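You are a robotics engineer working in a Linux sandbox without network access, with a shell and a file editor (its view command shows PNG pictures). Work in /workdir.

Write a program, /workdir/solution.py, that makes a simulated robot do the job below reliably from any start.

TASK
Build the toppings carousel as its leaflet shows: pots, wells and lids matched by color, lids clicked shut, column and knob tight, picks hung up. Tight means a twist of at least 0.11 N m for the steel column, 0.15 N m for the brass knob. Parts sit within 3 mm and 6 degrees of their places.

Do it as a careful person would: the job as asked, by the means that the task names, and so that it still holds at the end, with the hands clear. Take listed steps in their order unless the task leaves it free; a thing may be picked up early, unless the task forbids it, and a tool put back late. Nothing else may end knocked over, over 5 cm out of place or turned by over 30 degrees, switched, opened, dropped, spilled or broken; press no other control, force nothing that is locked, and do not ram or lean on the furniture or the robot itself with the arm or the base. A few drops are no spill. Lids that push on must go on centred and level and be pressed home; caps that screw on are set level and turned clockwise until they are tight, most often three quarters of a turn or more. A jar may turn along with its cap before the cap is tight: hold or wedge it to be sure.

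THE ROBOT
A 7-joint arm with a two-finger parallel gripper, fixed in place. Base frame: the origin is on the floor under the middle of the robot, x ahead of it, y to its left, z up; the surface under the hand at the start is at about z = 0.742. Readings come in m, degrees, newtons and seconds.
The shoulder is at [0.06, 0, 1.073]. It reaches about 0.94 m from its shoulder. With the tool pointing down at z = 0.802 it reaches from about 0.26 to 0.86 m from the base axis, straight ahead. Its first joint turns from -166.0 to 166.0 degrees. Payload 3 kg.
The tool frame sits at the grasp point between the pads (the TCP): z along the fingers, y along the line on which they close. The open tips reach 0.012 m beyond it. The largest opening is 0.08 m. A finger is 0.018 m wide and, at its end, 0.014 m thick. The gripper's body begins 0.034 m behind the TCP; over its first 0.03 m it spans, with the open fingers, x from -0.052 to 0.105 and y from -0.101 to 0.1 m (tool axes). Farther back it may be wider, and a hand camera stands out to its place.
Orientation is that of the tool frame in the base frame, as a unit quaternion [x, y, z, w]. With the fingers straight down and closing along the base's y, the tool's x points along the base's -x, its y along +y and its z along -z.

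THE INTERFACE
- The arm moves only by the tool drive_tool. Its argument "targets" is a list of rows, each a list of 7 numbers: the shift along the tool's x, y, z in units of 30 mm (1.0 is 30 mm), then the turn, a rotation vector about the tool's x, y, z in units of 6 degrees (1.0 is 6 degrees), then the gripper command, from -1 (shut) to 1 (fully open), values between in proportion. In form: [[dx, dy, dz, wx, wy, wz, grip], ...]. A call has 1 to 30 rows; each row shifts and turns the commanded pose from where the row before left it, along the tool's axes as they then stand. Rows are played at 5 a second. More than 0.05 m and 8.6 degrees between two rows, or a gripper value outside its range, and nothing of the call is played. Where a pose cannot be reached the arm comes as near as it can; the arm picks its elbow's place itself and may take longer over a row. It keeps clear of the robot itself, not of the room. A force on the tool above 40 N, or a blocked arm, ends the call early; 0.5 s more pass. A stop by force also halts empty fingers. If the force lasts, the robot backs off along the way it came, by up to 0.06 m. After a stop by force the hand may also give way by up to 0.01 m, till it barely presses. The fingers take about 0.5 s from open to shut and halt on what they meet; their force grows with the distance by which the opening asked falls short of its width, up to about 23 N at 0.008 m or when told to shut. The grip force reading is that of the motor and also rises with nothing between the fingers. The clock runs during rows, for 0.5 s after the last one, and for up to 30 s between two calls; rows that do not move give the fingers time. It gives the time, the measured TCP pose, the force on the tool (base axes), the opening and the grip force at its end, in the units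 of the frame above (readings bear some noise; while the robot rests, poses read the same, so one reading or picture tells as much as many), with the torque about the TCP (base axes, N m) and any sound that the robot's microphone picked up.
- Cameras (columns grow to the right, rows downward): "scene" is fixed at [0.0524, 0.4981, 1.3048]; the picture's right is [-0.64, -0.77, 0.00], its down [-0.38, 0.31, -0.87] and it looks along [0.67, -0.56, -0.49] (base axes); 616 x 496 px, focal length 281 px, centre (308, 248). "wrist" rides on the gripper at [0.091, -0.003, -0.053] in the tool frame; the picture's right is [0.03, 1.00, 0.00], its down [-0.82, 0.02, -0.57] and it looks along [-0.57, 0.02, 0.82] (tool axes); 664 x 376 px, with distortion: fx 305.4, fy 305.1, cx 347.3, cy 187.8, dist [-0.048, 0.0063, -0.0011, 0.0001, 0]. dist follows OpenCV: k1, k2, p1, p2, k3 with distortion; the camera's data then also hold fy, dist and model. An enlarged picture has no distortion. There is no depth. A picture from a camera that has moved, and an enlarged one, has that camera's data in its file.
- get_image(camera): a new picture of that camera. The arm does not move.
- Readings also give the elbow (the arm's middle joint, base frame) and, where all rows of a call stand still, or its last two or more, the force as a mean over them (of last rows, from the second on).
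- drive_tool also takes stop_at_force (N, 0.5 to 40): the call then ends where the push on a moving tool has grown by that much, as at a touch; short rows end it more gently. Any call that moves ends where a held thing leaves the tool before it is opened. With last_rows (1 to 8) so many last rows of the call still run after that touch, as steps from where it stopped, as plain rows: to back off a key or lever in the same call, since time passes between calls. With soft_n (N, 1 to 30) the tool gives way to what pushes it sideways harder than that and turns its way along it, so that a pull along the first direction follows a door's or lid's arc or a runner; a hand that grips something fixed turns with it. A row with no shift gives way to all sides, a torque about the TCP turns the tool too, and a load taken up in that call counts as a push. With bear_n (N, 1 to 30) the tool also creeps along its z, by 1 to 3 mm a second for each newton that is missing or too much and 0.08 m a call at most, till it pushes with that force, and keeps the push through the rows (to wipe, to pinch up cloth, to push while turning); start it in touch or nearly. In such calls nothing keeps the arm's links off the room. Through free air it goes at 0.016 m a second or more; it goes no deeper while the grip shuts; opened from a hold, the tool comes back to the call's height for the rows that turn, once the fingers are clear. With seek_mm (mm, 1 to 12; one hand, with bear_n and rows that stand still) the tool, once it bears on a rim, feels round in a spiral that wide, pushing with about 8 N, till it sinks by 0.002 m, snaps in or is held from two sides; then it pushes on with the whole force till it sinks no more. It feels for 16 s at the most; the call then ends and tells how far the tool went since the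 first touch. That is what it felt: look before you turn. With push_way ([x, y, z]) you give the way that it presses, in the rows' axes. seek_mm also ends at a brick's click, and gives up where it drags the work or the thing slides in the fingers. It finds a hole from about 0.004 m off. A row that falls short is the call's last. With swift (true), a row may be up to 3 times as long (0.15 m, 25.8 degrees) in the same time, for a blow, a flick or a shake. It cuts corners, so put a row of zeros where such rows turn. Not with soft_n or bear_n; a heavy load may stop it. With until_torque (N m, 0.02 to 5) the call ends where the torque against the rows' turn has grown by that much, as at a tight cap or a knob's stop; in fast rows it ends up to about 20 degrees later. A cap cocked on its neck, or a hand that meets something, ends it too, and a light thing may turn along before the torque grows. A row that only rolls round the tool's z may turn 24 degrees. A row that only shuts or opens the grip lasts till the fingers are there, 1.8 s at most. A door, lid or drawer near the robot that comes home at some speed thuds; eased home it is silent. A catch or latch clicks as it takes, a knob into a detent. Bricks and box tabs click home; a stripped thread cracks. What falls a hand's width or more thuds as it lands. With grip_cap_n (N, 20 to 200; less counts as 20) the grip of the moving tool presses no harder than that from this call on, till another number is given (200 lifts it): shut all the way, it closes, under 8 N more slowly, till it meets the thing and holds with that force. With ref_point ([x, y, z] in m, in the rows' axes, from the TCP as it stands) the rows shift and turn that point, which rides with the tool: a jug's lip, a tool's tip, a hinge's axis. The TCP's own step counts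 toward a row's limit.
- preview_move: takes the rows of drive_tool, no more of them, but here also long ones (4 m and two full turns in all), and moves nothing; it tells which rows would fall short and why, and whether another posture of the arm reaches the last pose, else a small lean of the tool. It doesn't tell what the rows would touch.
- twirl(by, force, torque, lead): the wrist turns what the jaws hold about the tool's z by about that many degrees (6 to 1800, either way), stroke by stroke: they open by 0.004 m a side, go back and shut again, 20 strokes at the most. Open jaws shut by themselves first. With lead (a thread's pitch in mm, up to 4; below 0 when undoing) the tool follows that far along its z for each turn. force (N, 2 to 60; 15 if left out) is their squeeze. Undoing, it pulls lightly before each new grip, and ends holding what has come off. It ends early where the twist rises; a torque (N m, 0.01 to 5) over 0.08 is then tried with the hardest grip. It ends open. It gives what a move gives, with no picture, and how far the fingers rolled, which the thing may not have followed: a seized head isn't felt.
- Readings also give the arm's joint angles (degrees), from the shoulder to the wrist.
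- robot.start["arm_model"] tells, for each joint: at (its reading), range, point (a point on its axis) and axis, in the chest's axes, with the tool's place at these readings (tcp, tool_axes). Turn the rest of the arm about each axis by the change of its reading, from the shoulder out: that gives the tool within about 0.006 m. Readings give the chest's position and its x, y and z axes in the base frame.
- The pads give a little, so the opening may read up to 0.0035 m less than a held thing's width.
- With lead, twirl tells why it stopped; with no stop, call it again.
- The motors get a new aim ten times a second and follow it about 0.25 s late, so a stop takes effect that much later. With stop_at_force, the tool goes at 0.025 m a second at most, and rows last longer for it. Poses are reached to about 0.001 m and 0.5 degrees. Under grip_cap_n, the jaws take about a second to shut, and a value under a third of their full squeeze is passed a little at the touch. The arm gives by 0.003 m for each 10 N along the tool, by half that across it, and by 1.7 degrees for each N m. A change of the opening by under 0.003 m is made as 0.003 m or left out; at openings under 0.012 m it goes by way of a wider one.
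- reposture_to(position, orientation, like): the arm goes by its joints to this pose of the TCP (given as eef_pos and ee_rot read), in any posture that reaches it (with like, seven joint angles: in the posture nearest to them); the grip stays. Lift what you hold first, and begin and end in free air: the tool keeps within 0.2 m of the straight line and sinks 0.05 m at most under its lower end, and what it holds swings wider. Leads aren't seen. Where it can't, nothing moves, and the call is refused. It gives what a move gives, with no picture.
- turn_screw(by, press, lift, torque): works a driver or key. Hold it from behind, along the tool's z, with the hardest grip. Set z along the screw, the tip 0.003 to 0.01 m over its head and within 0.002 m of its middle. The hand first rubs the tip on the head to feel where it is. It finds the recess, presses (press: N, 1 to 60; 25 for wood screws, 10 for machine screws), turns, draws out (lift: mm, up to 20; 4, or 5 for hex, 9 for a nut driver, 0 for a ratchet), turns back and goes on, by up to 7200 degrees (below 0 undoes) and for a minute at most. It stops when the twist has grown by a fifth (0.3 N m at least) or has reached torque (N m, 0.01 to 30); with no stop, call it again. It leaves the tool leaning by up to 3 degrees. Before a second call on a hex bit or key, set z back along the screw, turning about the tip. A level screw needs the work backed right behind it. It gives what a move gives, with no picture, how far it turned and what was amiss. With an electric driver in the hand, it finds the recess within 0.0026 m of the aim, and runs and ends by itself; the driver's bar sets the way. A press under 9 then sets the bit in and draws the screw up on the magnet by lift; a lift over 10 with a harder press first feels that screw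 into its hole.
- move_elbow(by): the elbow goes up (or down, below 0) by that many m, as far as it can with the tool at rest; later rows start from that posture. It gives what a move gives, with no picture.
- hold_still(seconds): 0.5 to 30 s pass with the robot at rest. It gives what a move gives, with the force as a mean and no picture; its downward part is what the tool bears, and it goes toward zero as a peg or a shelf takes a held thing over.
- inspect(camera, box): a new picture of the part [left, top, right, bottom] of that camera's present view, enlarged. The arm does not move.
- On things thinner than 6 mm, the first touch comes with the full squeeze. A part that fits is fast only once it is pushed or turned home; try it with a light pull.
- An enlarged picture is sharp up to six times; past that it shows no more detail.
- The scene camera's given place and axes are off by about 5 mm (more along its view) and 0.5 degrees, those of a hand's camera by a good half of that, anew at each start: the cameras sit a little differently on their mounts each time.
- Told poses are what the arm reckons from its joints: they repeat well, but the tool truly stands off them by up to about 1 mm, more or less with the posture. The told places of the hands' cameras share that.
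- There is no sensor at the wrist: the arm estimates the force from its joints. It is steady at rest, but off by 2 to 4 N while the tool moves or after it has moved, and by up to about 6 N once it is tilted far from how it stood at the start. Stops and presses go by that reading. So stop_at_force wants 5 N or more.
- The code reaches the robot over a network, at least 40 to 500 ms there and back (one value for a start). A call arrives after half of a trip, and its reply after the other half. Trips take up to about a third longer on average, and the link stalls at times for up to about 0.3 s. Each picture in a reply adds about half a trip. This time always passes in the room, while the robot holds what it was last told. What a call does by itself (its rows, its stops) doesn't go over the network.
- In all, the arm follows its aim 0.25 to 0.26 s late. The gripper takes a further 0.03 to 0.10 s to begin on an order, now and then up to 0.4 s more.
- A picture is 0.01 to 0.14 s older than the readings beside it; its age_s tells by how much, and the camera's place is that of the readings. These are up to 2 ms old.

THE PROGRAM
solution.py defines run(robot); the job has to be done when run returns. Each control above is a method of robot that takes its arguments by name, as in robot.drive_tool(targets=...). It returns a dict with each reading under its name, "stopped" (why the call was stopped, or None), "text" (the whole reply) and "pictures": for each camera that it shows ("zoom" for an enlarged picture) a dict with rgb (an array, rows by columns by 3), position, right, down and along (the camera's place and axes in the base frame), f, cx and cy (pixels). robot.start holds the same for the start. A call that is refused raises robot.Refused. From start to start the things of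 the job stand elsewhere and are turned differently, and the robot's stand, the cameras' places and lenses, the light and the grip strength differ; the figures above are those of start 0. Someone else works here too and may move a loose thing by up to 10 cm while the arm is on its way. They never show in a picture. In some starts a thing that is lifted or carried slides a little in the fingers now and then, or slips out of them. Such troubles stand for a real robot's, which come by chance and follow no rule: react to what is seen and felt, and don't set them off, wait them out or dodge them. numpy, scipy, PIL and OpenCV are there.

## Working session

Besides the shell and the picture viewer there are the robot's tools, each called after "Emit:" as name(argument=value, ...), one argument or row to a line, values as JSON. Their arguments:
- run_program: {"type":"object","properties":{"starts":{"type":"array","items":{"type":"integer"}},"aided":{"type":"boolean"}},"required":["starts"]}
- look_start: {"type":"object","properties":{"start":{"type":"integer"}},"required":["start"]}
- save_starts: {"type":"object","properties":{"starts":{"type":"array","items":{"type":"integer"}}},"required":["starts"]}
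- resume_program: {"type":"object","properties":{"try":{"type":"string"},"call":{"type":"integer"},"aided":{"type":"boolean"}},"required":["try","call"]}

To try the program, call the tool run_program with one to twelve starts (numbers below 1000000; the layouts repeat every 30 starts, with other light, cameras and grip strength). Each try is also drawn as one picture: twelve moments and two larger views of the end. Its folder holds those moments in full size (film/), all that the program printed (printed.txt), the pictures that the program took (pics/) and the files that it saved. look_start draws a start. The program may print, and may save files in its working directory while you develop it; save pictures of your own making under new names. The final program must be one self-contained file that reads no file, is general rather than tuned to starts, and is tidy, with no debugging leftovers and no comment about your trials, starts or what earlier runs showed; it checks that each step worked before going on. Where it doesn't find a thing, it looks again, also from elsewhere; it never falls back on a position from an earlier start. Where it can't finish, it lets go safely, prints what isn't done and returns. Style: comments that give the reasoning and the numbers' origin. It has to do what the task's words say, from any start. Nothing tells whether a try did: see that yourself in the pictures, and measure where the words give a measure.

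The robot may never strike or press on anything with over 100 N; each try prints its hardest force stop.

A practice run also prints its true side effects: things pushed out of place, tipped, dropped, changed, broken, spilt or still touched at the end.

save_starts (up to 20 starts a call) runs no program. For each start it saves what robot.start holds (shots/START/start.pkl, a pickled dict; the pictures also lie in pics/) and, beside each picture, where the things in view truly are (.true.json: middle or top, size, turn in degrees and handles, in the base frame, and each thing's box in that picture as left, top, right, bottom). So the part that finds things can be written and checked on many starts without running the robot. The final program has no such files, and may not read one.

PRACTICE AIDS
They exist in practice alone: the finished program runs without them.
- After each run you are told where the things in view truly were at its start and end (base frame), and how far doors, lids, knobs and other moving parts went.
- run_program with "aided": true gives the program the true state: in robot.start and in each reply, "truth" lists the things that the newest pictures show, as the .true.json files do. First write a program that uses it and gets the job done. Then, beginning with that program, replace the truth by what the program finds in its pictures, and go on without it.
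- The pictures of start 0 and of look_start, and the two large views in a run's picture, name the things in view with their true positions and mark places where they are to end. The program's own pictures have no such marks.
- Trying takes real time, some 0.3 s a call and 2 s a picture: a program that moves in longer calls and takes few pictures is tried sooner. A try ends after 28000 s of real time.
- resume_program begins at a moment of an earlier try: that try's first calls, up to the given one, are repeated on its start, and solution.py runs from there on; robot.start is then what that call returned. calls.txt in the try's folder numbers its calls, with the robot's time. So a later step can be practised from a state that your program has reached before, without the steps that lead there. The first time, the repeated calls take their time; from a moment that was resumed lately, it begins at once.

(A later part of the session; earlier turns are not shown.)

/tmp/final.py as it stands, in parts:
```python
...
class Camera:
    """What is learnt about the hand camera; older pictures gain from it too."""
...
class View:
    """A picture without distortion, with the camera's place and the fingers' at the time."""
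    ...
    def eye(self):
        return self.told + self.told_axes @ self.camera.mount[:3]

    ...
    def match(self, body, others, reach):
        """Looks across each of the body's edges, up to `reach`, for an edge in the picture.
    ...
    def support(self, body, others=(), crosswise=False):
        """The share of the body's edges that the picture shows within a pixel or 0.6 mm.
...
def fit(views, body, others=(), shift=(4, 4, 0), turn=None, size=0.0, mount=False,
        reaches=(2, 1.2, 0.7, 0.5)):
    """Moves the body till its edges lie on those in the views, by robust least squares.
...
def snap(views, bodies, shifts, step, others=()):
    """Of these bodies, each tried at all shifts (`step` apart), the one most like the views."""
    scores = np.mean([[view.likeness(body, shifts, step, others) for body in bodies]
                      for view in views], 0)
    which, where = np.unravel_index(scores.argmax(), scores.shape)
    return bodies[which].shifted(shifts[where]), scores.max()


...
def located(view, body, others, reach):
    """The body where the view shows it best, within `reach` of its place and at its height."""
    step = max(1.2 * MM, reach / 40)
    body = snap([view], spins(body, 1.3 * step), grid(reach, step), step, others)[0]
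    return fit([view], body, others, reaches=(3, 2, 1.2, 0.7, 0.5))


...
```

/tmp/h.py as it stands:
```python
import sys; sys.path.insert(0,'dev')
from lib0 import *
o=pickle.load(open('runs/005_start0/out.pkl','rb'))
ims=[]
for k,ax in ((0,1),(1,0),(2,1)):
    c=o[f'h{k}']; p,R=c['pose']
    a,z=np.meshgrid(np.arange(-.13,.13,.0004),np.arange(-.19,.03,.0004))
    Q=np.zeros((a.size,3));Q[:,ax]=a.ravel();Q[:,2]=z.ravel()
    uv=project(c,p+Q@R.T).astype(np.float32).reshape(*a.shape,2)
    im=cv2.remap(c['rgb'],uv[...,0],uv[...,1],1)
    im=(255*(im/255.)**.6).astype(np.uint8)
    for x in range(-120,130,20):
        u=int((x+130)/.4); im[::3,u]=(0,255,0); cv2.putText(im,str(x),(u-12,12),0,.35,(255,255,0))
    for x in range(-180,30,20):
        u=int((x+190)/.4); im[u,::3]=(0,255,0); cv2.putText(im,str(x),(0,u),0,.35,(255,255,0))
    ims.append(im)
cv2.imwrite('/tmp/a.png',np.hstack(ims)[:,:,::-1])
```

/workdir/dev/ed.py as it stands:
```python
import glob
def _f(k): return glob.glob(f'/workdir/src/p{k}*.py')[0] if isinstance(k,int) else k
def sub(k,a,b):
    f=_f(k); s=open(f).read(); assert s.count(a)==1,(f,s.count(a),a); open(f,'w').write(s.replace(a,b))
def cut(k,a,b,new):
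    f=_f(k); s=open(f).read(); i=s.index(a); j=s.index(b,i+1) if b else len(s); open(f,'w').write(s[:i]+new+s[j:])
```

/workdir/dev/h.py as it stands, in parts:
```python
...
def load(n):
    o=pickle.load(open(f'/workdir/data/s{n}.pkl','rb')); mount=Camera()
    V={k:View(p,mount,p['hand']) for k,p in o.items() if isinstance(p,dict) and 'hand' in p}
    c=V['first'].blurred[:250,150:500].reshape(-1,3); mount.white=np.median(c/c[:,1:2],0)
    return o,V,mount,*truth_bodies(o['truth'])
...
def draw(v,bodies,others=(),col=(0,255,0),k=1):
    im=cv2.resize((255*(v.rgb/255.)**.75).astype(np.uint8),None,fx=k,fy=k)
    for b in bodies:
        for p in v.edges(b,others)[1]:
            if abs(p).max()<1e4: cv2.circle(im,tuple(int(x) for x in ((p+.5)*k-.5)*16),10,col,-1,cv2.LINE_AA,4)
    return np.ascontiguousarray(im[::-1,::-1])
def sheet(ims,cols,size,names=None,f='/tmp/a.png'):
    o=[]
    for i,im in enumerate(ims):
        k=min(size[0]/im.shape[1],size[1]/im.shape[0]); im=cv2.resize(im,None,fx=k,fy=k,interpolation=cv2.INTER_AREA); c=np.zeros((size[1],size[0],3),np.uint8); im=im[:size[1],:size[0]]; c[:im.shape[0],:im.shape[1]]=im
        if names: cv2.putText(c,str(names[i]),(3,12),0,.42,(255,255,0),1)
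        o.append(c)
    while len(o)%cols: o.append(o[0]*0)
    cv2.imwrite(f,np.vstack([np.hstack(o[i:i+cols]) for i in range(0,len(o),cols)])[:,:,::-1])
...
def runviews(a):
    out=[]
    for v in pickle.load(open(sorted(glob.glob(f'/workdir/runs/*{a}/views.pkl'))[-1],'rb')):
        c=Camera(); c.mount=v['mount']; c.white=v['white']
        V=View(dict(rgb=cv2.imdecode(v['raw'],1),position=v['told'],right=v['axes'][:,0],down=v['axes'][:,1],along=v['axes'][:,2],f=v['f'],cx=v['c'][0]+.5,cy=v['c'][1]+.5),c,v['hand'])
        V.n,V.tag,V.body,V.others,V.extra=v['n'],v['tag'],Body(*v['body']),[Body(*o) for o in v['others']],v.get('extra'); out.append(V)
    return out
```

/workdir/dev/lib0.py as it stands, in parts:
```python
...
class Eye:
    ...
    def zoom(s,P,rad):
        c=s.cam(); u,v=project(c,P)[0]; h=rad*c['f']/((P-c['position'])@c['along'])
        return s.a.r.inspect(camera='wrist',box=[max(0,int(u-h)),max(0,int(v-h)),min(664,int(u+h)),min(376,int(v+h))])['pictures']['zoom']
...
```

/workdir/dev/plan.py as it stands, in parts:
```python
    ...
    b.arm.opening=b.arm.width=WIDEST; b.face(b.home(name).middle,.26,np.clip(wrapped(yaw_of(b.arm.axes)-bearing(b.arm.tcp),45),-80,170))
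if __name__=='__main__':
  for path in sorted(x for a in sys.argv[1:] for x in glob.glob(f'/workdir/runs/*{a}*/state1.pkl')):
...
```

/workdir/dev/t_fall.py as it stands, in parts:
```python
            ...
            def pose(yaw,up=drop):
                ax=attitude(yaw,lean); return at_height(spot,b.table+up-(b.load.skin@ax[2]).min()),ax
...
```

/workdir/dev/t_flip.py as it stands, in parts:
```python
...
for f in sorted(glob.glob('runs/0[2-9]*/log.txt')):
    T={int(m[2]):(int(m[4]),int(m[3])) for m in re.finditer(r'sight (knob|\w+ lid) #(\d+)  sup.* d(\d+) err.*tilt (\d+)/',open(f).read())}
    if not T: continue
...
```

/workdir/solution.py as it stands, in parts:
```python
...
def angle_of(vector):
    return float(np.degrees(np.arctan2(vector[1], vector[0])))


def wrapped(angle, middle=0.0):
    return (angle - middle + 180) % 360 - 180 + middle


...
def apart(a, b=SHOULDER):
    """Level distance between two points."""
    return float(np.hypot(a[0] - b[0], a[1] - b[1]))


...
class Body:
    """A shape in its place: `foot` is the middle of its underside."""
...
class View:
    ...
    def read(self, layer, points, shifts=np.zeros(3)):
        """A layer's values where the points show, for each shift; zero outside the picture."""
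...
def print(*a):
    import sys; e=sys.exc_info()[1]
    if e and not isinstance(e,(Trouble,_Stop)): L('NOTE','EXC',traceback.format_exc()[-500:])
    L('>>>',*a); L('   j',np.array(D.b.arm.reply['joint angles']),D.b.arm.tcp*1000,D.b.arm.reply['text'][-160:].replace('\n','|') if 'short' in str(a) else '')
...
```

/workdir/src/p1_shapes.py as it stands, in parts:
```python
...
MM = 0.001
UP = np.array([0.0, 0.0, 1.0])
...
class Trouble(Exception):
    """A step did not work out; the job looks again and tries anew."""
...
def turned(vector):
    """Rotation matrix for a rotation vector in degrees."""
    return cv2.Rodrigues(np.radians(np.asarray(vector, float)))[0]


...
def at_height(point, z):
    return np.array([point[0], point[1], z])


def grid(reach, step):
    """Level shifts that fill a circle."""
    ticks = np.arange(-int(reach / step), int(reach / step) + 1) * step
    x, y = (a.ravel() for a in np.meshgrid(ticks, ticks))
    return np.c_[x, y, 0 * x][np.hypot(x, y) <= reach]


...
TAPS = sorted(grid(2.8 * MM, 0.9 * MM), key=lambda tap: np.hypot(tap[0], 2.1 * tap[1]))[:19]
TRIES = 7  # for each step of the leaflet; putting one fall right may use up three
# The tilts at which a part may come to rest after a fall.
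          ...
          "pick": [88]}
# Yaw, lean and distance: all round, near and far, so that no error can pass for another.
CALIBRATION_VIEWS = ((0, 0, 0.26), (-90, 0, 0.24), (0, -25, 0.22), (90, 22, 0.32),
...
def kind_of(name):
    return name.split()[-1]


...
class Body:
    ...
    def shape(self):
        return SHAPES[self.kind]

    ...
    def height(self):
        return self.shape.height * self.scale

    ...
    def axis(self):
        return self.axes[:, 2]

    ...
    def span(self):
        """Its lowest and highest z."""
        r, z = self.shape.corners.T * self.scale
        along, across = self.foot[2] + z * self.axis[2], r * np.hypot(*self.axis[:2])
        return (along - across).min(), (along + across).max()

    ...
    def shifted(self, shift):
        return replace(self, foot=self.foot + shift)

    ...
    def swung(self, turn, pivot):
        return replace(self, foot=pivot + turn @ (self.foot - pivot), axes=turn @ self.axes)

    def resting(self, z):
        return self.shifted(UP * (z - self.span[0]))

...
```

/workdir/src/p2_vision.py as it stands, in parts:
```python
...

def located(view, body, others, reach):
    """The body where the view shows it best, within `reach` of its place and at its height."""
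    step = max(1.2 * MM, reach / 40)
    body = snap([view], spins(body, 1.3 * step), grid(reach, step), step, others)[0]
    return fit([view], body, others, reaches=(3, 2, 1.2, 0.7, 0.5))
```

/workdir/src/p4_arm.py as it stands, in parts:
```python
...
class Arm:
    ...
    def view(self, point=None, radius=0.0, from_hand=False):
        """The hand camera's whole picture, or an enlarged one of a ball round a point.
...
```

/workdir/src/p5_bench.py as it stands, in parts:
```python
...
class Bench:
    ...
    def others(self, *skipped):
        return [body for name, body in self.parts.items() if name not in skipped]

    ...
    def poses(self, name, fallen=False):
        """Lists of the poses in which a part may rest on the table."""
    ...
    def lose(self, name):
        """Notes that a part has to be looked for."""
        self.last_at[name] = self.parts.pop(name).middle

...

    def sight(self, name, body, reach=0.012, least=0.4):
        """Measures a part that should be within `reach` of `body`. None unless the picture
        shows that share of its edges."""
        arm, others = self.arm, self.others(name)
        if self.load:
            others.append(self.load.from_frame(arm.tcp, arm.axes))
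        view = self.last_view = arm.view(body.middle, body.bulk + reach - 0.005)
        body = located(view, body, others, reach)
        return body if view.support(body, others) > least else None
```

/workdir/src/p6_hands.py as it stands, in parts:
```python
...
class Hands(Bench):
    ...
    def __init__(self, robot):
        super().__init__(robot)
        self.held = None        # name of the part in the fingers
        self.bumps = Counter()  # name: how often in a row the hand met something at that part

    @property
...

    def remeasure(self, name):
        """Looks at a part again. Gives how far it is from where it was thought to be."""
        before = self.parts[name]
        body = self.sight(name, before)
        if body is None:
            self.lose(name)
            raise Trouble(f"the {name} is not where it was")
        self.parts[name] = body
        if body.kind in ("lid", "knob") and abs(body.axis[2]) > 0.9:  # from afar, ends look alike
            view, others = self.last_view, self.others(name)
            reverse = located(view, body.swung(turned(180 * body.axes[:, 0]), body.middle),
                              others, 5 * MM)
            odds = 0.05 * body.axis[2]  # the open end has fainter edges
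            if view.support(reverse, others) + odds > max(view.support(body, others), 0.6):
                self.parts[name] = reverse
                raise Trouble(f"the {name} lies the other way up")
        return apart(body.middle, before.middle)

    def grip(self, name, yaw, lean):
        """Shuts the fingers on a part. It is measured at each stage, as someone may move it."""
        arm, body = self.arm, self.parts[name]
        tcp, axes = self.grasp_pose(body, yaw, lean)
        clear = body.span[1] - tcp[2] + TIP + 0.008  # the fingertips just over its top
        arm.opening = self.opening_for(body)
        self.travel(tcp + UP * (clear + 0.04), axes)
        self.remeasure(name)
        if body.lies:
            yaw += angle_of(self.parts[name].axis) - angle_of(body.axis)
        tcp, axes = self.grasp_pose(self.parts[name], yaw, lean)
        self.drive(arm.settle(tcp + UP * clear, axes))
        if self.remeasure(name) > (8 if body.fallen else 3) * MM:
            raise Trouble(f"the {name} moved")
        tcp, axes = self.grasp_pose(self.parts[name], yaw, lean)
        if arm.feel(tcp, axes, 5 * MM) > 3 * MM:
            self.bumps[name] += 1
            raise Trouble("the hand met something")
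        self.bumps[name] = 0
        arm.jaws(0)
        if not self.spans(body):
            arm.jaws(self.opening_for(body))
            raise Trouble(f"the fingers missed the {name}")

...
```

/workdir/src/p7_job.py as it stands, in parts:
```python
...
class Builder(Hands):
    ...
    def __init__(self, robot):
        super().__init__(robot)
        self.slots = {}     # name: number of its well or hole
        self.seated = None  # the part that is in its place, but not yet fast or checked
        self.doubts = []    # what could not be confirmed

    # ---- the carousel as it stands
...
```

```bash
cd /workdir && sed -n 995,1116p old/v7/solution.py; cat > /tmp/q.py <<'E'
exec(open('/workdir/dev/h.py').read())
import re
R=[]
for f in sorted(glob.glob('runs/0[23]*/views.pkl')):
    if int(f[5:8]) not in (26,30,32,38): continue
    V=pickle.load(open(f,'rb')); prev=None
    for v in V:
        if v['tag']!='hanger': continue
        b=Body(*v['body']); O=[Body(*o) for o in v['others']]
        near=[o for o in O if apart(o.foot,b.foot)<0.04]
        if prev is not None and O and O[-1].kind=='pick' and any(o.kind=='knob' for o in near):
            n=sum(o.kind=='pick' for o in near)
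            rel=abs(wrapped(angle_of(v['told']-O[-1].foot)-angle_of(b.foot-O[-1].foot)))
            spin=wrapped(angle_of(b.axes[:,0])-angle_of(prev.axes[:,0]))
            R.append((n,rel<40,spin,f[14:-10],v['n']))
        prev=b
for n in (1,2,3):
    for h in (False,True):
        r=sorted([x for x in R if x[0]==n and x[1]==h],key=lambda x:-abs(x[2]))
        print(n,'hidden' if h else 'seen',len(r),[(round(x[2],1),x[3]) for x in r[:7]])
E
python3 /tmp/q.py; grep -h "cal " runs/050*/log.txt
```

```text
class Bench:
    """Knows what stands where, moves the hand clear of it all, and looks for the parts."""

    def __init__(self, robot):
        self.robot, self.arm = robot, Arm(robot)
        self.table, self.scale = TABLE_ABOUT, 1.0
        self.parts = {}                     # name: body, as last seen
        self.last_at = {}                   # name: place, for parts that have gone missing
        self.built = ["base"]               # names of those that are in their places
        self.last_view = None
        self.heights = np.zeros(OUT.shape)  # of everything else on the table
        self.top = np.zeros(OUT.shape, bool)
        self.clutter = np.zeros((0, 3))
        self.load = None                    # the held body, in the tool's frame

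    # ---- keeping clear

    def others(self, *skipped):
        return [body for name, body in self.parts.items() if name not in skipped]

    def obstacles(self, *skipped):
        """Points all over what stands on the table, but for these parts."""
        return np.vstack([self.clutter] + [body.skin for body in self.others(*skipped)])

    def room(self, obstacles, tcp, axes, opening, load=None):
        """The hand's distance from the obstacles, and from the table but for the fingers."""
        boxes = [*HAND, *(np.sort(box, 0) for box in finger_boxes(opening))]
        if load:
            boxes.append([load.skin.min(0), load.skin.max(0)])
        low, high = np.array(boxes).transpose(1, 0, 2)
        bottoms = tcp[2] + np.minimum(low * axes[2], high * axes[2]).sum(1)
        points = (obstacles - tcp) @ axes
        points = points[((points > low.min(0) - 0.03) & (points < high.max(0) + 0.03)).all(1)]
        out = np.maximum(low[:, None] - points, points - high[:, None])
        gaps = np.linalg.norm(out.clip(0), axis=2) + out.max(2).clip(max=0)
        return min(gaps.min(initial=0.03), bottoms[:len(HAND)].min() - self.table)

    def arm_room(self, obstacles, angles):
        """The forearm's distance from the obstacles and the table."""
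        balls = self.arm.chain.forearm(angles)
        return min(cdist(balls, obstacles).min(initial=1), balls[:, 2].min() - self.table) - FOREARM

    def merit(self, obstacles, tcp, axes, opening):
        """How good a pose is: its room, as far as that matters; -1 where it's out of reach."""
        room = min(self.room(obstacles, tcp, axes, opening), 0.014)
        angles = self.arm.chain.posture(tcp, axes) if room > -0.005 else None
        if angles is None or self.arm.chain.posture(tcp + 0.06 * UP, axes) is None:
            return -1.0
        room = min(room, self.arm_room(obstacles, angles))
        # Of poses with like room, that with the least rolling wins.
        return room - abs(room * (angles[6] - self.arm.joints[6])) / 800

    def drive(self, stopped=None):
        """Checks that a move has met nothing and lost nothing."""
        if self.load and (self.arm.width < 3 * MM or "left the" in self.arm.stopped):
            raise Trouble("it slipped out of the fingers")
        if stopped:
            raise Trouble(stopped)

    def passage(self, obstacles, tcp, axes):
        """The lowest place over this one where hand, load and forearm pass 18 mm clear: the
        height map is good to 10 mm, and the arm cuts corners."""
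        arm = self.arm
        hang = -(self.load.skin @ axes[2]).min() if self.load else 0
        tcp = at_height(tcp, max(tcp[2], self.table + max(hang, TIP) + 0.02))
        while True:
            if self.room(obstacles, tcp, axes, max(arm.opening, arm.width), self.load) > 0.018:
                angles = arm.chain.posture(tcp, axes)
                if angles is None or self.arm_room(obstacles, angles) > 0.018:
                    return tcp
            tcp = tcp + 0.01 * UP

    def route(self, tcp, axes, or_higher):
        """Poses up, round the shoulder and down, no higher than what stands between asks."""
        arm, obstacles = self.arm, self.obstacles()
        ends, midway = [], arm.chain.range[6].mean()
        for place, turn, roll in ((*arm.aim, arm.joints[6]), (tcp, axes, midway)):
            way = bearing(place)
            yaw = way - wrapped(way - yaw_of(turn), roll)  # the last joint can't go all round
            ends.append((np.array([way, apart(place), place[2], yaw]), turned(-UP * yaw) @ turn))
        (first, lean), (last, last_lean) = ends
        bend = turn_of(lean.T @ last_lean)
        count = max(apart(arm.tcp, tcp) / 0.028, abs(last - first)[3] / 7, np.linalg.norm(bend) / 7)
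        places, turns = [], []
        for share in np.linspace(0, 1, int(count) + 2):
            way, out, z, yaw = first + (last - first) * share
            places.append(SHOULDER + heading(way) * out + UP * z)
            turns.append(turned(UP * yaw) @ lean @ turned(bend * share))
        for _ in range(3):  # rising may cost reach, and drawing in may ask for more rising
            wanted = np.array([self.passage(obstacles, *pose) for pose in zip(places, turns)])
            z = ndimage.maximum_filter1d(wanted[:, 2], 3)
            wanted[:, 2] = np.minimum(np.maximum.accumulate(z),  # one hump, with no dips in it
                                      np.maximum.accumulate(z[::-1])[::-1])
            places = [arm.chain.within_reach(*pose) for pose in zip(wanted, turns)]
            if np.allclose(places, wanted):
                break
        poses = list(zip(places, turns))
        goal = self.passage(obstacles, tcp, axes) if or_higher else tcp
        goal = arm.chain.within_reach(goal, axes), axes
        # A row at rest at each corner keeps the arm from cutting it.
        return [poses[0], *poses, poses[-1], goal, goal]

    def travel(self, tcp, axes, or_higher=False):
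        """Goes to a pose. Where the elbow has whirled round on the way, or has wandered while
        the forearm has little room, the arm sets out anew."""
        arm = self.arm
        stopped = arm.follow(self.route(tcp, axes, or_higher), 0.03)
        cramped = self.arm_room(self.obstacles() + 0.06 * UP, arm.joints) < 0  # as it sinks on
        if stopped == "out of reach" or not stopped and arm.askew > (5 if cramped else 100):
            self.park(bearing(tcp), yaw_of(axes))
            stopped = arm.follow(self.route(tcp, axes, or_higher), 0.03)
        self.drive(stopped)

    def face(self, point, distance, yaw=0.0, lean=0.0):
        """Brings a point into the camera's middle, or as near to that as the arm reaches.
        `yaw` counts from straight outwards."""
        axes = attitude(bearing(point) + yaw, lean)
        tcp = self.arm.chain.within_reach(self.arm.facing(point, axes, distance), axes)
        self.travel(tcp, axes, or_higher=True)

1 seen 11 [(-1.9, '191'), (-1.1, '207'), (-0.8, '129'), (-0.7, '189'), (-0.6, '209'), (-0.6, '202'), (-0.5, '194')]
1 hidden 16 [(-9.8, '225'), (-8.6, '206'), (-6.5, '137'), (-3.9, '200'), (-3.0, '201'), (-1.4, '130'), (-1.0, '180')]
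2 seen 11 [(0.3, '201'), (0.2, '226'), (0.2, '206'), (0.2, '205'), (0.2, '203'), (0.1, '202'), (0.1, '185')]
2 hidden 15 [(-0.4, '188'), (-0.3, '200'), (-0.2, '207'), (-0.2, '191'), (-0.2, '183'), (-0.2, '180'), (-0.2, '137')]
3 seen 24 [(0.4, '200'), (0.4, '207'), (0.4, '191'), (0.2, '130'), (0.2, '193'), (0.2, '188'), (0.2, '190')]
3 hidden 1 [(0.8, '206')]
  43 cal [-2.   0.7 -0.1  0.2 -0.  -0.2] table 0.7424 scale 0.941 
```

```bash
cd /workdir && sed -n 665,800p old/v7/solution.py; cat runs/048_start46500/pics/$(ls runs/048_start46500/pics | grep zoom.json | head -1)
```

```text
class Survey:
    """Whole pictures from several places, laid over a plan of the table."""

    def __init__(self, views, table):
        self.views, self.table = views, table
        self.bare_masks = [ndimage.binary_dilation(view.bare, iterations=2) for view in views]
        share = self.share(self.bare_masks, [table], OUT < 1.1)
        self.bare = share > 0.2  # things hide a spot from most sides, so a few views are enough
        labels, count = ndimage.label(share > 0.5)
        if not count:
            raise Trouble("no table in sight")
        cells = np.argwhere(labels == np.bincount(labels[labels > 0]).argmax())
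        cells = cells[:, ::-1].astype(np.int32)
        top = cv2.fillConvexPoly(np.zeros(OUT.shape, np.uint8), cv2.convexHull(cells), 1)
        self.top = ndimage.binary_erosion(top, iterations=3)  # the table, without the floor

    def share(self, masks, heights, area):
        """How often the spots at those heights over each cell fall into their view's mask;
        -1 where no view shows them."""
        hits, seen = np.zeros((2, *OUT.shape))
        for z in heights:
            points = PLAN[area] + UP * z
            for view, mask in zip(self.views, masks):
                shown = view.shows(points)
                hits[area] += shown & view.read(mask, points)
                seen[area] += shown
        return np.where(seen > 0, hits / np.maximum(seen, 1), -1)

    def blotches(self, paint, body, area, count):
        """The likeliest places for such a body: its paint shows there, with bare table about."""
        area = area & self.top & ndimage.binary_dilation(~self.bare, iterations=3)
        share = self.share([view.painted[paint] for view in self.views], core_of(body)[:, 2], area)
        heat = (ndimage.gaussian_filter(share.clip(0), 0.6 * body.radius / CELL)
                * ndimage.gaussian_filter(self.bare * 1.0, (body.radius + 0.02) / CELL) ** 0.5)
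        peaks = area & (heat > 0.08) & (heat == ndimage.maximum_filter(heat, 9))
        return PLAN[peaks][np.argsort(-heat[peaks])[:count]]

    def candidates(self, paint, poses, area, count, step=2 * MM):
        """(score, body) for the best of these poses at each blotch, judged by its edges in the
        four nearest views that show it, and by its paint in all of them."""
        found, radius, core = [], poses[0].radius, core_of(poses[0])
        shifts = grid(0.008 + 0.45 * radius + apart(core[0], core[1]), step)
        for place in self.blotches(paint, poses[0], area, count):
            around = place + UP * core[1, 2] + grid(radius, 0.7 * radius)
            views = sorted((view for view in self.views if view.shows(around).mean() > 0.7),
                           key=lambda view: np.linalg.norm(view.eye - around[0]))
            if views:
                bodies = [pose.shifted(at_height(place - core_of(pose)[1], 0)) for pose in poses]
                body, likeness = snap(views[:4], bodies, shifts, step)
                if likeness > 0.3:
                    body = fit(views[:4], body, reaches=(3, 2, 1))
                    edges = np.mean([view.support(body) for view in views[:4]])
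                    worn = np.mean([view.wears(body, paint) for view in views])
                    doubt = 1 + 0.3 / len(views)
                    found.append((edges * min(0.3 + worn, 1) / doubt, body))
        return found

    def identify(self, poses, near, reach, known=()):
        """Finds the parts named in `poses` (name: lists of poses that are alike in height).
        The surest and nearest matches come first and keep the others off their ground."""
        area = (distances(near) < reach) & (OUT < 0.97)
        found, big = {}, [name for name in poses if name in ("base", "turntable")]
        for names in (big, [name for name in poses if name not in big]):
            for body in (*known, *found.values()):  # the turntable's wells look like lids
                area = area & (distances(body.middle) > body.radius)
            offers = [(score * (1 - 0.3 * apart(body.middle, near)), name, body)
                      for name in names for group in poses[name]
                      for score, body in self.candidates(PAINTS[name], group, area,
                                                         5 if len(group) > 15 else 16)]
            for score, name, body in sorted(offers, key=lambda offer: -offer[0]):
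                if score > 0.3 and name not in found and all(
                        apart(body.middle, other.middle) > 0.9 * (body.radius + other.radius)
                        for other in (*found.values(), *known)
                        if other.span[0] < body.span[1] or other.kind == body.kind):
                    found[name] = body
        return found

    def perched(self, body, paint, near, known):
        """(score, body) for the best match of a part that rests on known ones, at any tilt."""
        step = 3 * MM
        spots = (grid(0.16, step)[:, None] + at_height(near, self.table)
                 + np.outer(np.arange(step, 0.21 * body.scale, step), UP)).reshape(-1, 3)
        skin = KDTree(np.vstack([other.skin for other in known]))
        gaps = skin.query(spots, distance_upper_bound=body.bulk)[0]
        least = min(body.radius, body.height / 2) - step
        spots = spots[(gaps > least) & (gaps < body.bulk) & (spots[:, 2] > self.table + least)]
        spots = spots[~np.any([other.shape.holds(other.local(spots)) for other in known], 0)]
        worn = np.mean([view.read(ndimage.binary_dilation(view.painted[paint], iterations=3), spots)
                        for view in self.views], 0)
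        spots = spots[worn > 0.7]
        # Directions on a golden spiral, about 12 degrees apart. Some parts' ends look alike.
        rises = np.linspace(0 if body.kind in ("ring", "lid") else -1, 1, 260)
        turns = [turned(UP * 137.5 * k) @ turned([0, np.degrees(np.arccos(rise)), 0])
                 for k, rise in enumerate(rises)]
        found = [(0.0, body)]
        blocks = np.unique(spots // 0.05, axis=0, return_inverse=True)[1].ravel()
        for block in np.argsort(-np.bincount(blocks))[:20]:  # within one, its outline looks alike
            guess, middle = body, spots[blocks == block].mean(0)
            for swings in (turns, map(turned, grid(12, 3))):
                bodies = [guess.swung(swing, guess.middle).shifted(middle - guess.middle)
                          for swing in swings]
                guess = snap(self.views, bodies, spots[blocks == block] - middle, step)[0]
            guess = fit(self.views, guess, known, (3, 3, 3), (8, 8, 8), reaches=(3, 2, 1.5, 1))
            found.append((np.mean([view.support(guess, known) for view in self.views]), guess))
        return max(found, key=lambda offer: offer[0])

    def heights(self, bodies):
        """How high things stand on each cell, leaving out these bodies.

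        A spot in the air is empty if bare table shows through it, or if most views have only
        the known bodies there. Things stand on the table, so the lowest empty spot counts.
        """
        heights = np.zeros(OUT.shape)
        strange = [~(view.covered(bodies) | bare)
                   for view, bare in zip(self.views, self.bare_masks)]
        solid = (self.top | (OUT > 0.7)) & ~self.bare
        for z in np.arange(0, 0.2, 0.01):
            solid &= self.share(strange, [self.table + z], solid) > 0.5
            solid &= self.share(self.bare_masks, [self.table + z], solid) <= 0.2
            heights[solid] = z + 0.005
        return heights


# ---------------------------------------------------------------- the arm

TIP = 12 * MM    # the fingertips' reach beyond the TCP (robot's data)
WIDEST = 0.08    # the jaws' largest opening (robot's data)


def finger_boxes(width):
    """Pads and shanks as boxes (two opposite corners) in the tool's axes."""
    pad = np.array([[-9, 0, -7], [9, 14, 12]]) * MM
    shank = np.array([[-10, 7, -17], [10, 21, -7]]) * MM
    root = np.array([[-11, 11, -34], [11, 27, -17]]) * MM
{"position": [0.2963, 0.2866, 1.13], "right": [-0.8087, 0.5878, 0.0228], "down": [0.5556, 0.7506, 0.3576], "along": [0.1931, 0.3018, -0.9337], "f": 239.6, "cx": 349.5, "cy": 183.3, "age_s": 0.049}
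```

```bash
cd /workdir && cat > dev/t_knob.py <<'E'
exec(open('/workdir/dev/h.py').read())
import re,json,os
from multiprocessing import Pool
class B0(Bench):
    def __init__(s,t,sc): s.table,s.scale=t,sc
def rivals(view,before,others):
    out=[]
    for group in B0(before.span[0],before.scale).poses(before.kind,True):
        group=[pose.shifted(at_height(before.middle-pose.middle,0)) for pose in group]
        g=snap([view],group,grid(0.012,1.5*MM),1.5*MM,others)[0]
        out.append(fit([view],g,others,reaches=(3,2,1.2,.7,.5)))
    return out
def one(f):
    run=f.split('/')[1]; log=open(f.replace('views.pkl','log.txt')).read(); R=[]
    for v in runviews(run):
        if kind_of(v.tag)!=sys.argv[1]: continue
        z=[o.foot[2] for o in v.others if o.kind=='base'][0]
        if v.body.span[0]>z+.004: continue
        m=re.search(r'#%d (NONE)? ?sup ([\d.]+).*'%v.n,log); t=re.search(r'tilt (\d+)/',m[0])
        t0=time.time(); r=rivals(v,v.body,v.others)
        R.append((run,v.n,bool(m[1]),int(t[1]) if t else -1,round(v.body.tilt),round(v.support(v.body,v.others),2),[round(v.support(b,v.others),2) for b in r],round(r[1].axis@v.body.axis,2),round(time.time()-t0,1)))
    return R
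if __name__=='__main__':
    fs=[f for f in sorted(glob.glob('runs/0[234]*/views.pkl')) if int(f[5:8])>=22]
    R=sum(Pool(os.cpu_count()).map(one,fs,1),[]); pickle.dump(R,open('/tmp/%s.pkl'%sys.argv[1],'wb'))
    print(len(R),'time',np.median([r[-1] for r in R]))
    for r in R:
        if r[4]>20 or r[3]>20 or max(r[6][1:])>r[5]-.15 and max(r[6])>.4: print(*r)
E
cat > /tmp/q.py <<'E'
import sys; sys.argv=['x','knob']; __name__='x'
exec(open('/workdir/dev/t_knob.py').read())
d='runs/048_start46500'
ins=[l.split() for l in open(d+'/calls.txt') if 'inspect' in l]
ps=sorted(glob.glob(d+'/pics/*zoom.png'),key=lambda p:int(os.path.basename(p).split('_')[0]))
c=Camera(); c.mount=runviews('050_start46500')[0].camera.mount
ims=[];nm=[]
for l,p in zip(ins,ps):
    if not 1025<float(l[1])<1580: continue
    J=json.load(open(p[:-3]+'json')); J['rgb']=cv2.imread(p)[...,::-1]
    v=View(J,c,(np.zeros(3),np.eye(3),.08))
    if v.told[2]>.90: continue
    ray=v.told_axes@[(v.rgb.shape[1]/2-v.centre[0])/v.f,(v.rgb.shape[0]/2-v.centre[1])/v.f,1]
    at=v.eye+ray*(.753-v.eye[2])/ray[2]
    r=rivals(v,Body('knob',at_height(at,.7424),np.eye(3),.941),[]); s=[round(v.support(b),2) for b in r]
    print(l[0],l[1],round(v.told[2],3),s); ims.append(draw(v,[r[np.argmax(s)]])); nm.append(f'{l[0]} {s}')
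sheet(ims,5,(320,182),nm)
E
nproc; python3 /tmp/q.py
```

```text
2
605 1030.6 0.879 [0.97, 0.46, 0.72]
608 1033.8 0.839 [0.98, 0.52, 0.66]
611 1036.9 0.81 [0.98, 0.44, 0.63]
629 1105.6 0.88 [0.51, 0.73, 0.44]
634 1110.4 0.84 [0.38, 0.67, 0.44]
669 1240.6 0.83 [0.54, 0.63, 0.56]
671 1243.1 0.79 [0.59, 0.59, 0.48]
674 1246.1 0.765 [0.44, 0.58, 0.43]
677 1256.9 0.884 [0.39, 0.72, 0.38]
684 1268.3 0.879 [0.46, 0.93, 0.41]
688 1272.5 0.839 [0.4, 0.91, 0.35]
695 1286.4 0.879 [0.51, 0.93, 0.53]
697 1288.8 0.84 [0.44, 0.89, 0.5]
700 1291.9 0.81 [0.44, 0.88, 0.43]
845 1429.5 0.83 [0.46, 0.38, 0.31]
855 1445.7 0.878 [0.46, 0.94, 0.57]
860 1450.2 0.839 [0.41, 0.94, 0.41]
882 1522.9 0.886 [0.41, 0.69, 0.52]
885 1526.0 0.861 [0.45, 0.79, 0.48]
889 1542.5 0.785 [0.1, 0.24, 0.08]
895 1552.6 0.879 [0.97, 0.64, 0.76]
900 1557.3 0.839 [0.96, 0.53, 0.8]
903 1560.4 0.809 [0.93, 0.49, 0.65]
```

View /tmp/a.png

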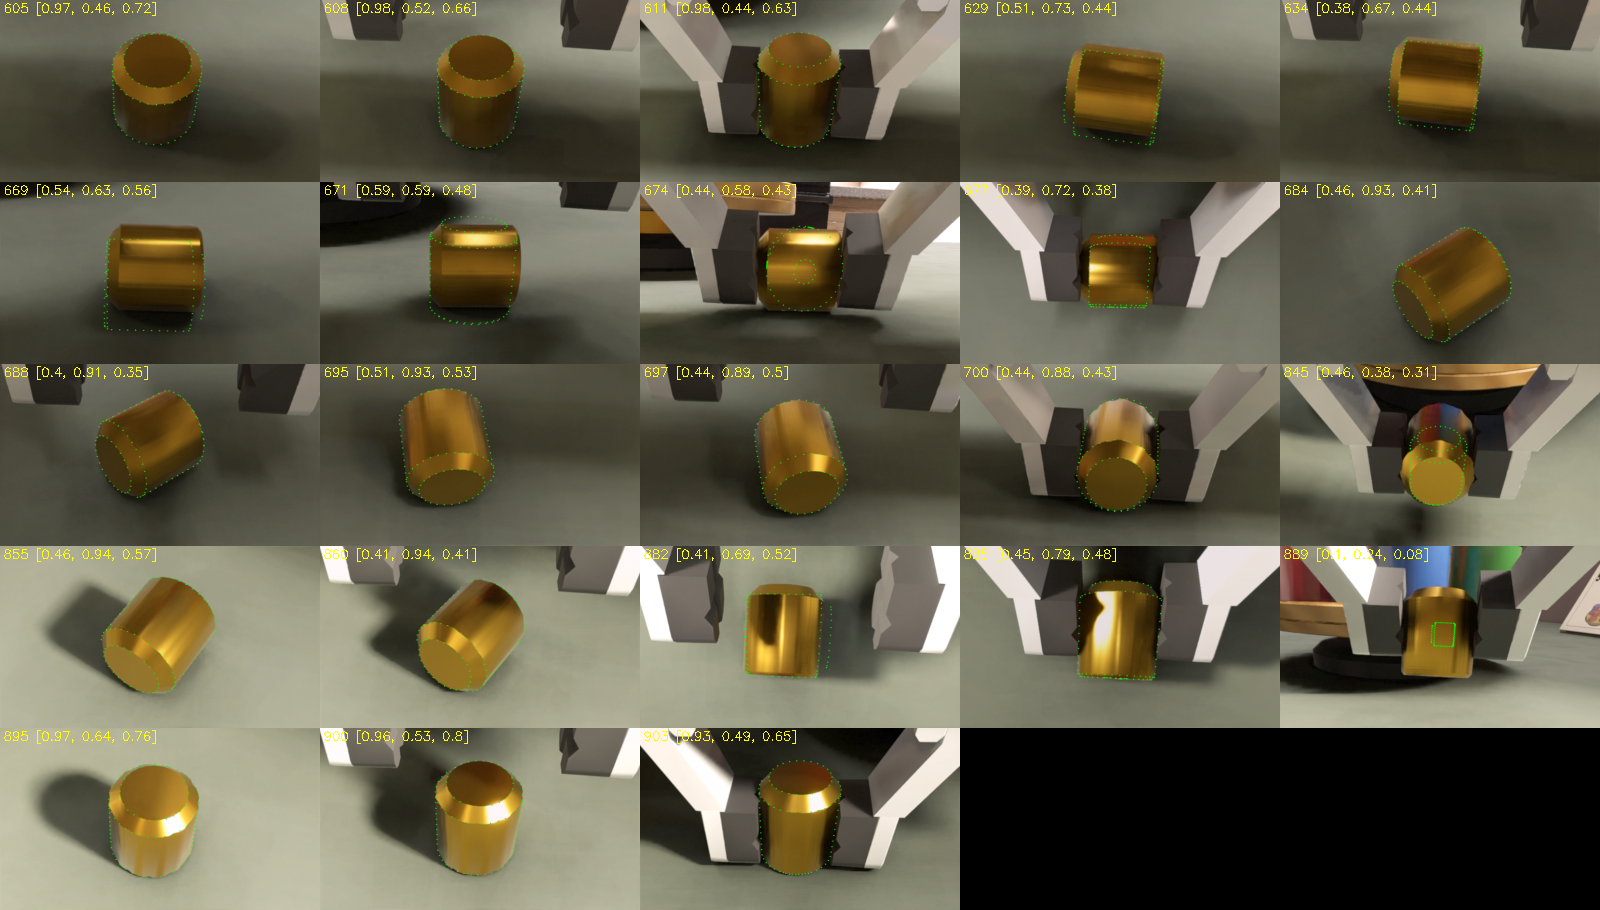

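```bash
cd /workdir && export OMP_NUM_THREADS=1 OPENBLAS_NUM_THREADS=1 && timeout 560 python3 dev/t_knob.py knob 2>&1 | cut -c1-100 | tail -80
```

```text
030_start132 223 False 90 90 0.82 [0.55, 0.58, 0.59] -0.0 0.1
030_start132 224 False 90 90 0.76 [0.59, 0.62, 0.57] 0.05 0.1
030_start132 227 False 90 90 0.85 [0.54, 0.66, 0.59] 0.0 0.1
030_start132 228 False 90 90 0.84 [0.62, 0.66, 0.62] 0.08 0.1
030_start132 233 False 90 90 0.82 [0.55, 0.58, 0.56] 0.03 0.1
030_start132 234 False 90 90 0.83 [0.61, 0.52, 0.62] -0.04 0.1
030_start132 237 False 90 90 0.83 [0.51, 0.56, 0.52] 0.01 0.1
030_start132 238 False 90 90 0.86 [0.59, 0.66, 0.58] 0.03 0.1
030_start132 241 False 90 90 0.8 [0.55, 0.59, 0.57] -0.02 0.1
030_start132 242 False 90 90 0.8 [0.66, 0.68, 0.65] 0.11 0.1
030_start132 245 False 90 90 0.75 [0.54, 0.64, 0.59] 0.06 0.1
030_start132 246 False 90 90 0.84 [0.59, 0.64, 0.63] 0.04 0.1
030_start132 249 False 90 90 0.81 [0.53, 0.61, 0.57] -0.03 0.1
030_start132 250 False 90 90 0.8 [0.63, 0.61, 0.64] 0.06 0.1
030_start132 255 False 90 90 0.85 [0.51, 0.57, 0.64] -0.02 0.1
030_start132 256 False 90 90 0.84 [0.59, 0.59, 0.61] -0.01 0.1
030_start132 259 False 90 90 0.84 [0.45, 0.61, 0.62] 0.01 0.1
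030_start132 260 False 90 90 0.84 [0.58, 0.59, 0.65] -0.03 0.1
030_start132 263 False 90 90 0.83 [0.52, 0.62, 0.6] 0.02 0.1
030_start132 264 False 90 90 0.82 [0.59, 0.58, 0.64] 0.1 0.1
030_start132 267 False 90 90 0.86 [0.59, 0.6, 0.57] 0.03 0.1
030_start132 268 False 90 90 0.84 [0.62, 0.6, 0.66] 0.08 0.1
030_start132 271 False 90 90 0.82 [0.56, 0.58, 0.58] -0.03 0.1
030_start132 272 False 90 90 0.8 [0.55, 0.56, 0.56] 0.08 0.1
030_start132 277 False 90 90 0.79 [0.49, 0.56, 0.6] 0.03 0.1
030_start132 278 False 90 90 0.85 [0.62, 0.63, 0.57] 0.07 0.1
030_start132 281 False 90 90 0.86 [0.56, 0.54, 0.62] 0.02 0.1
030_start132 282 False 90 90 0.76 [0.55, 0.63, 0.61] 0.12 0.1
030_start132 285 False 90 90 0.81 [0.5, 0.56, 0.65] -0.01 0.1
030_start132 286 False 90 90 0.84 [0.63, 0.62, 0.53] 0.11 0.1
030_start132 289 False 90 90 0.82 [0.58, 0.61, 0.6] 0.04 0.1
030_start132 290 False 90 90 0.79 [0.56, 0.59, 0.64] -0.04 0.1
030_start132 293 False 90 90 0.83 [0.57, 0.58, 0.55] -0.03 0.1
030_start132 294 False 90 90 0.84 [0.59, 0.55, 0.56] 0.08 0.1
030_start136 171 False 180 180 0.9 [0.74, 0.47, 0.93] -0.0 0.1
030_start136 174 False 180 0 0.75 [0.77, 0.67, 0.94] 0.0 0.1
030_start136 175 False 180 0 0.73 [0.79, 0.38, 0.88] 0.0 0.1
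030_start136 178 False 180 0 0.77 [0.76, 0.57, 0.93] 0.0 0.1
030_start136 179 False 180 0 0.69 [0.72, 0.54, 0.91] 0.0 0.1
030_start136 204 False 180 0 0.72 [0.72, 0.73, 0.92] 0.0 0.1
030_start136 207 False 180 180 0.71 [0.63, 0.56, 0.73] 0.0 0.1
030_start136 208 False 180 180 0.7 [0.64, 0.56, 0.97] 0.0 0.1
030_start136 211 False 86 90 0.8 [0.62, 0.74, 0.6] -0.05 0.1
030_start136 212 False 86 90 0.78 [0.58, 0.64, 0.62] 0.0 0.1
030_start136 215 False 86 90 0.81 [0.45, 0.72, 0.44] -0.01 0.1
030_start136 216 False 86 90 0.79 [0.41, 0.78, 0.34] -0.02 0.1
030_start137 163 False 180 180 0.88 [0.72, 0.52, 0.86] -0.0 0.1
030_start137 164 False 180 180 0.85 [0.7, 0.7, 0.84] -0.0 0.1
030_start137 167 False 90 90 0.9 [0.53, 0.91, 0.47] 1.0 0.1
030_start137 168 False 90 90 0.86 [0.32, 0.83, 0.34] 1.0 0.1
030_start137 171 False 90 90 0.95 [0.51, 0.96, 0.45] 1.0 0.1
030_start137 172 False 90 90 0.9 [0.36, 0.88, 0.43] 1.0 0.1
030_start137 175 False 90 90 0.94 [0.43, 0.93, 0.43] 1.0 0.1
030_start137 176 False 90 90 0.85 [0.41, 0.71, 0.34] -1.0 0.1
030_start137 179 False 90 90 0.84 [0.34, 0.87, 0.34] 1.0 0.1
030_start137 180 False 90 90 0.86 [0.34, 0.86, 0.36] 1.0 0.1
030_start140 163 True 0 180 0.09 [0.12, 0.26, 0.16] -0.0 0.1
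031_start165 134 False 0 0 0.8 [0.8, 0.68, 0.39] 0.0 0.1
031_start167 156 False 0 0 0.92 [0.93, 0.55, 0.79] 0.0 0.1
031_start173 181 False 90 90 0.82 [0.53, 0.56, 0.56] -0.06 0.1
031_start173 182 False 90 90 0.77 [0.53, 0.58, 0.53] -0.02 0.1
031_start173 185 False 90 90 0.84 [0.46, 0.67, 0.49] 0.02 0.1
031_start173 186 False 90 90 0.86 [0.57, 0.87, 0.58] 1.0 0.1
031_start175 162 False 31 180 0.52 [0.5, 0.4, 0.47] 0.0 0.1
031_start175 163 False 31 180 0.43 [0.48, 0.59, 0.49] -0.0 0.1
031_start175 166 False 34 180 0.48 [0.46, 0.36, 0.49] 0.0 0.1
031_start175 167 False 34 180 0.51 [0.41, 0.53, 0.54] -0.0 0.1
031_start175 170 False 31 180 0.61 [0.48, 0.49, 0.53] 0.0 0.1
031_start175 171 False 31 180 0.54 [0.54, 0.37, 0.47] -0.0 0.1
031_start175 174 False 33 180 0.45 [0.51, 0.39, 0.48] 0.0 0.1
031_start175 175 False 33 180 0.51 [0.5, 0.43, 0.47] -0.0 0.1
031_start175 178 False 34 180 0.47 [0.49, 0.33, 0.49] 0.0 0.1
031_start175 179 False 34 180 0.5 [0.42, 0.45, 0.52] -0.0 0.1
031_start175 182 False 32 180 0.54 [0.5, 0.5, 0.55] -0.0 0.1
031_start175 183 False 32 180 0.52 [0.53, 0.47, 0.54] -0.0 0.1
031_start177 147 False 0 0 0.92 [0.94, 0.32, 0.78] 0.0 0.1
031_start177 169 False 86 90 0.8 [0.47, 0.63, 0.34] 0.03 0.1
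031_start177 170 False 86 90 0.82 [0.45, 0.69, 0.37] 0.02 0.1
032_start193 133 False -1 0 0.96 [0.94, 0.65, 0.83] 0.0 0.1
038_start225 128 False -1 0 0.92 [0.93, 0.68, 0.82] 0.0 0.1
```

```bash
cd /workdir && cat > /tmp/e.py <<'E'
exec(open('/workdir/dev/ed.py').read())
# 1: height of the loose turntable
sub(2,'''def located(view, body, others, reach):
    """The body where the view shows it best, within `reach` of its place and at its height."""
''','''def located(view, body, others, reach, leeway=0):
    """The body where the view shows it best, within `reach` of its place. Its height may be off
    by about `leeway` (mm)."""
''')
sub(2,'''    return fit([view], body, others, reaches=(3, 2, 1.2, 0.7, 0.5))''','''    return fit([view], body, others, shift=(4, 4, leeway), reaches=(3, 2, 1.2, 0.7, 0.5))''')
sub(5,'''    def sight(self, name, body, reach=0.012, least=0.4):''','''    def sight(self, name, body, reach=0.012, least=0.4, leeway=0):''')
sub(5,'''        body = located(view, body, others, reach)
''','''        body = located(view, body, others, reach, leeway)
''')
# 2: resting poses
cut(6,'''    def remeasure(self, name):''','''    def grip(self, name, yaw, lean):''','''    def remeasure(self, name):
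        """Looks at a part again. Gives how far it is from where it was thought to be."""
        before = self.parts[name]
        # The camera skims the wide turntable, where the arm's 1 mm of error would spoil the match.
        body = self.sight(name, before, leeway=1 if name == "turntable" else 0)
        if before.kind in STUBBY and name != self.seated:
            rival = overturned(self.last_view, body or before, self.others(name))
            if rival:
                self.parts[name] = rival
                raise Trouble(f"the {name} lies another way")
        if body is None:
            self.lose(name)
            raise Trouble(f"the {name} is not where it was")
        self.parts[name] = body
        return apart(body.middle, before.middle)

''')
sub(6,'''        self.held = None        # name of the part in the fingers
''','''        self.held = None        # name of the part in the fingers
        self.seated = None      # and of the one that is in its place, but not yet fast or checked
''')
sub(7,'''        self.slots = {}     # name: number of its well or hole
        self.seated = None  # the part that is in its place, but not yet fast or checked
        self.doubts = []    # what could not be confirmed
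''','''        self.slots = {}   # name: number of its well or hole
        self.doubts = []  # what could not be confirmed
''')
sub(1,'''# Yaw, lean and distance: all round''','''STUBBY = ("pot", "lid", "knob")  # from afar, one side of these may pass for another
# Yaw, lean and distance: all round''')
sub(1,'''TRIES = 7  # for each step of the leaflet; putting one fall right may use up three''','''TRIES = 10  # for each step of the leaflet; putting one fall right may use up four''')
f=_f(2); s=open(f).read().rstrip('\n')
s+='''


def overturned(view, body, others):
    """The body resting on another side, if a close view fits that better; else None.

    A wrong pose matches up to 0.7 of the edges by chance, and of the many lying ones the best
    has a start. An open end has fainter edges than a closed one.
    """
    def merit(pose):
        handicap = 0.12 * (pose is not body and (pose.lies or body.lies))
        return view.support(pose, others) - 0.025 * pose.axis[2] - handicap

    poses = [body.swung(turned(UP * yaw) @ turned([0, tilt, 0]) @ body.axes.T, body.middle)
             for tilt in (0, 90, 180) for yaw in range(0, 360, 30 if tilt == 90 else 360)]
    rival = max((located(view, pose.resting(body.span[0]), others, 6 * MM)
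                 for pose in poses if pose.axis @ body.axis < 0.7), key=merit)
    return rival if merit(rival) > max(merit(body), 0.58) else None


'''
open(f,'w').write(s)
E
tail -c 300 src/p2*.py | cat -A | tail -5; head -3 src/p3*.py; python3 /tmp/e.py
cat > dev/t_knob.py <<'E'
exec(open('/workdir/dev/h.py').read())
import re,json,os
from multiprocessing import Pool
def one(f):
    run=f.split('/')[1]; log=open(f.replace('views.pkl','log.txt')).read(); R=[]
    for v in runviews(run):
        if kind_of(v.tag) not in STUBBY: continue
        z=[o.foot[2] for o in v.others if o.kind=='base'][0]
        if v.body.span[0]>z+.004 and not v.body.tilt>3: continue
        m=re.search(r'#%d (NONE)? ?sup ([\d.]+).*'%v.n,log); t=re.search(r'tilt (\d+)/',m[0])
        if float(m[2])>.93 and v.n%5: continue
        t0=time.time(); r=overturned(v,v.body,v.others)
        R.append((run,v.n,v.tag,bool(m[1]),int(t[1]) if t else -1,round(v.body.tilt),round(v.support(v.body,v.others),2),r and (round(r.tilt),round(float(r.axis@v.body.axis),1),round(v.support(r,v.others),2)),round(time.time()-t0,1)))
    return R
if __name__=='__main__':
    fs=[f for f in sorted(glob.glob('runs/0[234]*/views.pkl')) if int(f[5:8])>=22]
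    R=sum(Pool(os.cpu_count()).map(one,fs,1),[]); pickle.dump(R,open('/tmp/over.pkl','wb'))
    print(len(R),'time',np.median([r[-1] for r in R]))
    for r in R:
        if r[7]: print(*r)
E
export OMP_NUM_THREADS=1 OPENBLAS_NUM_THREADS=1; timeout 570 python3 dev/t_knob.py 2>&1 | tail -70
```

```text
hers, reach):$
    """The body where the view shows it best, within `reach` of its place and at its height."""$
    step = max(1.2 * MM, reach / 40)$
    body = snap([view], spins(body, 1.3 * step), grid(reach, step), step, others)[0]$
    return fit([view], body, others, reaches=(3, 2, 1.2, 0.7, 0.5))$


# ---------------------------------------------------------------- searching the table
1442 time 0.4
026_start120 60 green pot False 0 4 0.67 (180, -1.0, 0.7) 0.8
026_start127 102 red lid False 180 0 0.76 (180, -1.0, 0.78) 0.4
026_start127 103 red lid False 180 0 0.63 (180, -1.0, 0.85) 0.4
026_start127 128 red lid False 180 0 0.8 (180, -1.0, 0.84) 0.3
026_start127 129 red lid False 180 0 0.61 (180, -1.0, 0.8) 0.3
026_start127 154 red lid False 180 0 0.83 (180, -1.0, 0.85) 0.3
026_start127 155 red lid False 180 0 0.6 (180, -1.0, 0.8) 0.3
026_start127 180 red lid False 180 0 0.78 (180, -1.0, 0.83) 0.3
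026_start127 181 red lid False 180 0 0.62 (180, -1.0, 0.82) 0.3
026_start127 206 red lid False 180 0 0.82 (180, -1.0, 0.84) 0.3
026_start127 207 red lid False 180 0 0.61 (180, -1.0, 0.82) 0.3
026_start127 232 red lid False 180 0 0.79 (180, -1.0, 0.83) 0.3
026_start127 233 red lid False 180 0 0.64 (180, -1.0, 0.83) 0.3
030_start132 167 knob False 180 180 0.55 (0, -1.0, 0.66) 0.2
030_start136 174 knob False 180 0 0.75 (180, -1.0, 0.94) 0.2
030_start136 175 knob False 180 0 0.73 (180, -1.0, 0.89) 0.2
030_start136 178 knob False 180 0 0.77 (180, -1.0, 0.93) 0.2
030_start136 179 knob False 180 0 0.69 (180, -1.0, 0.93) 0.3
030_start136 204 knob False 180 0 0.72 (180, -1.0, 0.92) 0.2
033_start187 11 yellow lid False -1 169 0.67 (0, -1.0, 0.76) 0.6
033_start187 12 yellow lid False -1 169 0.65 (0, -1.0, 0.71) 0.6
```

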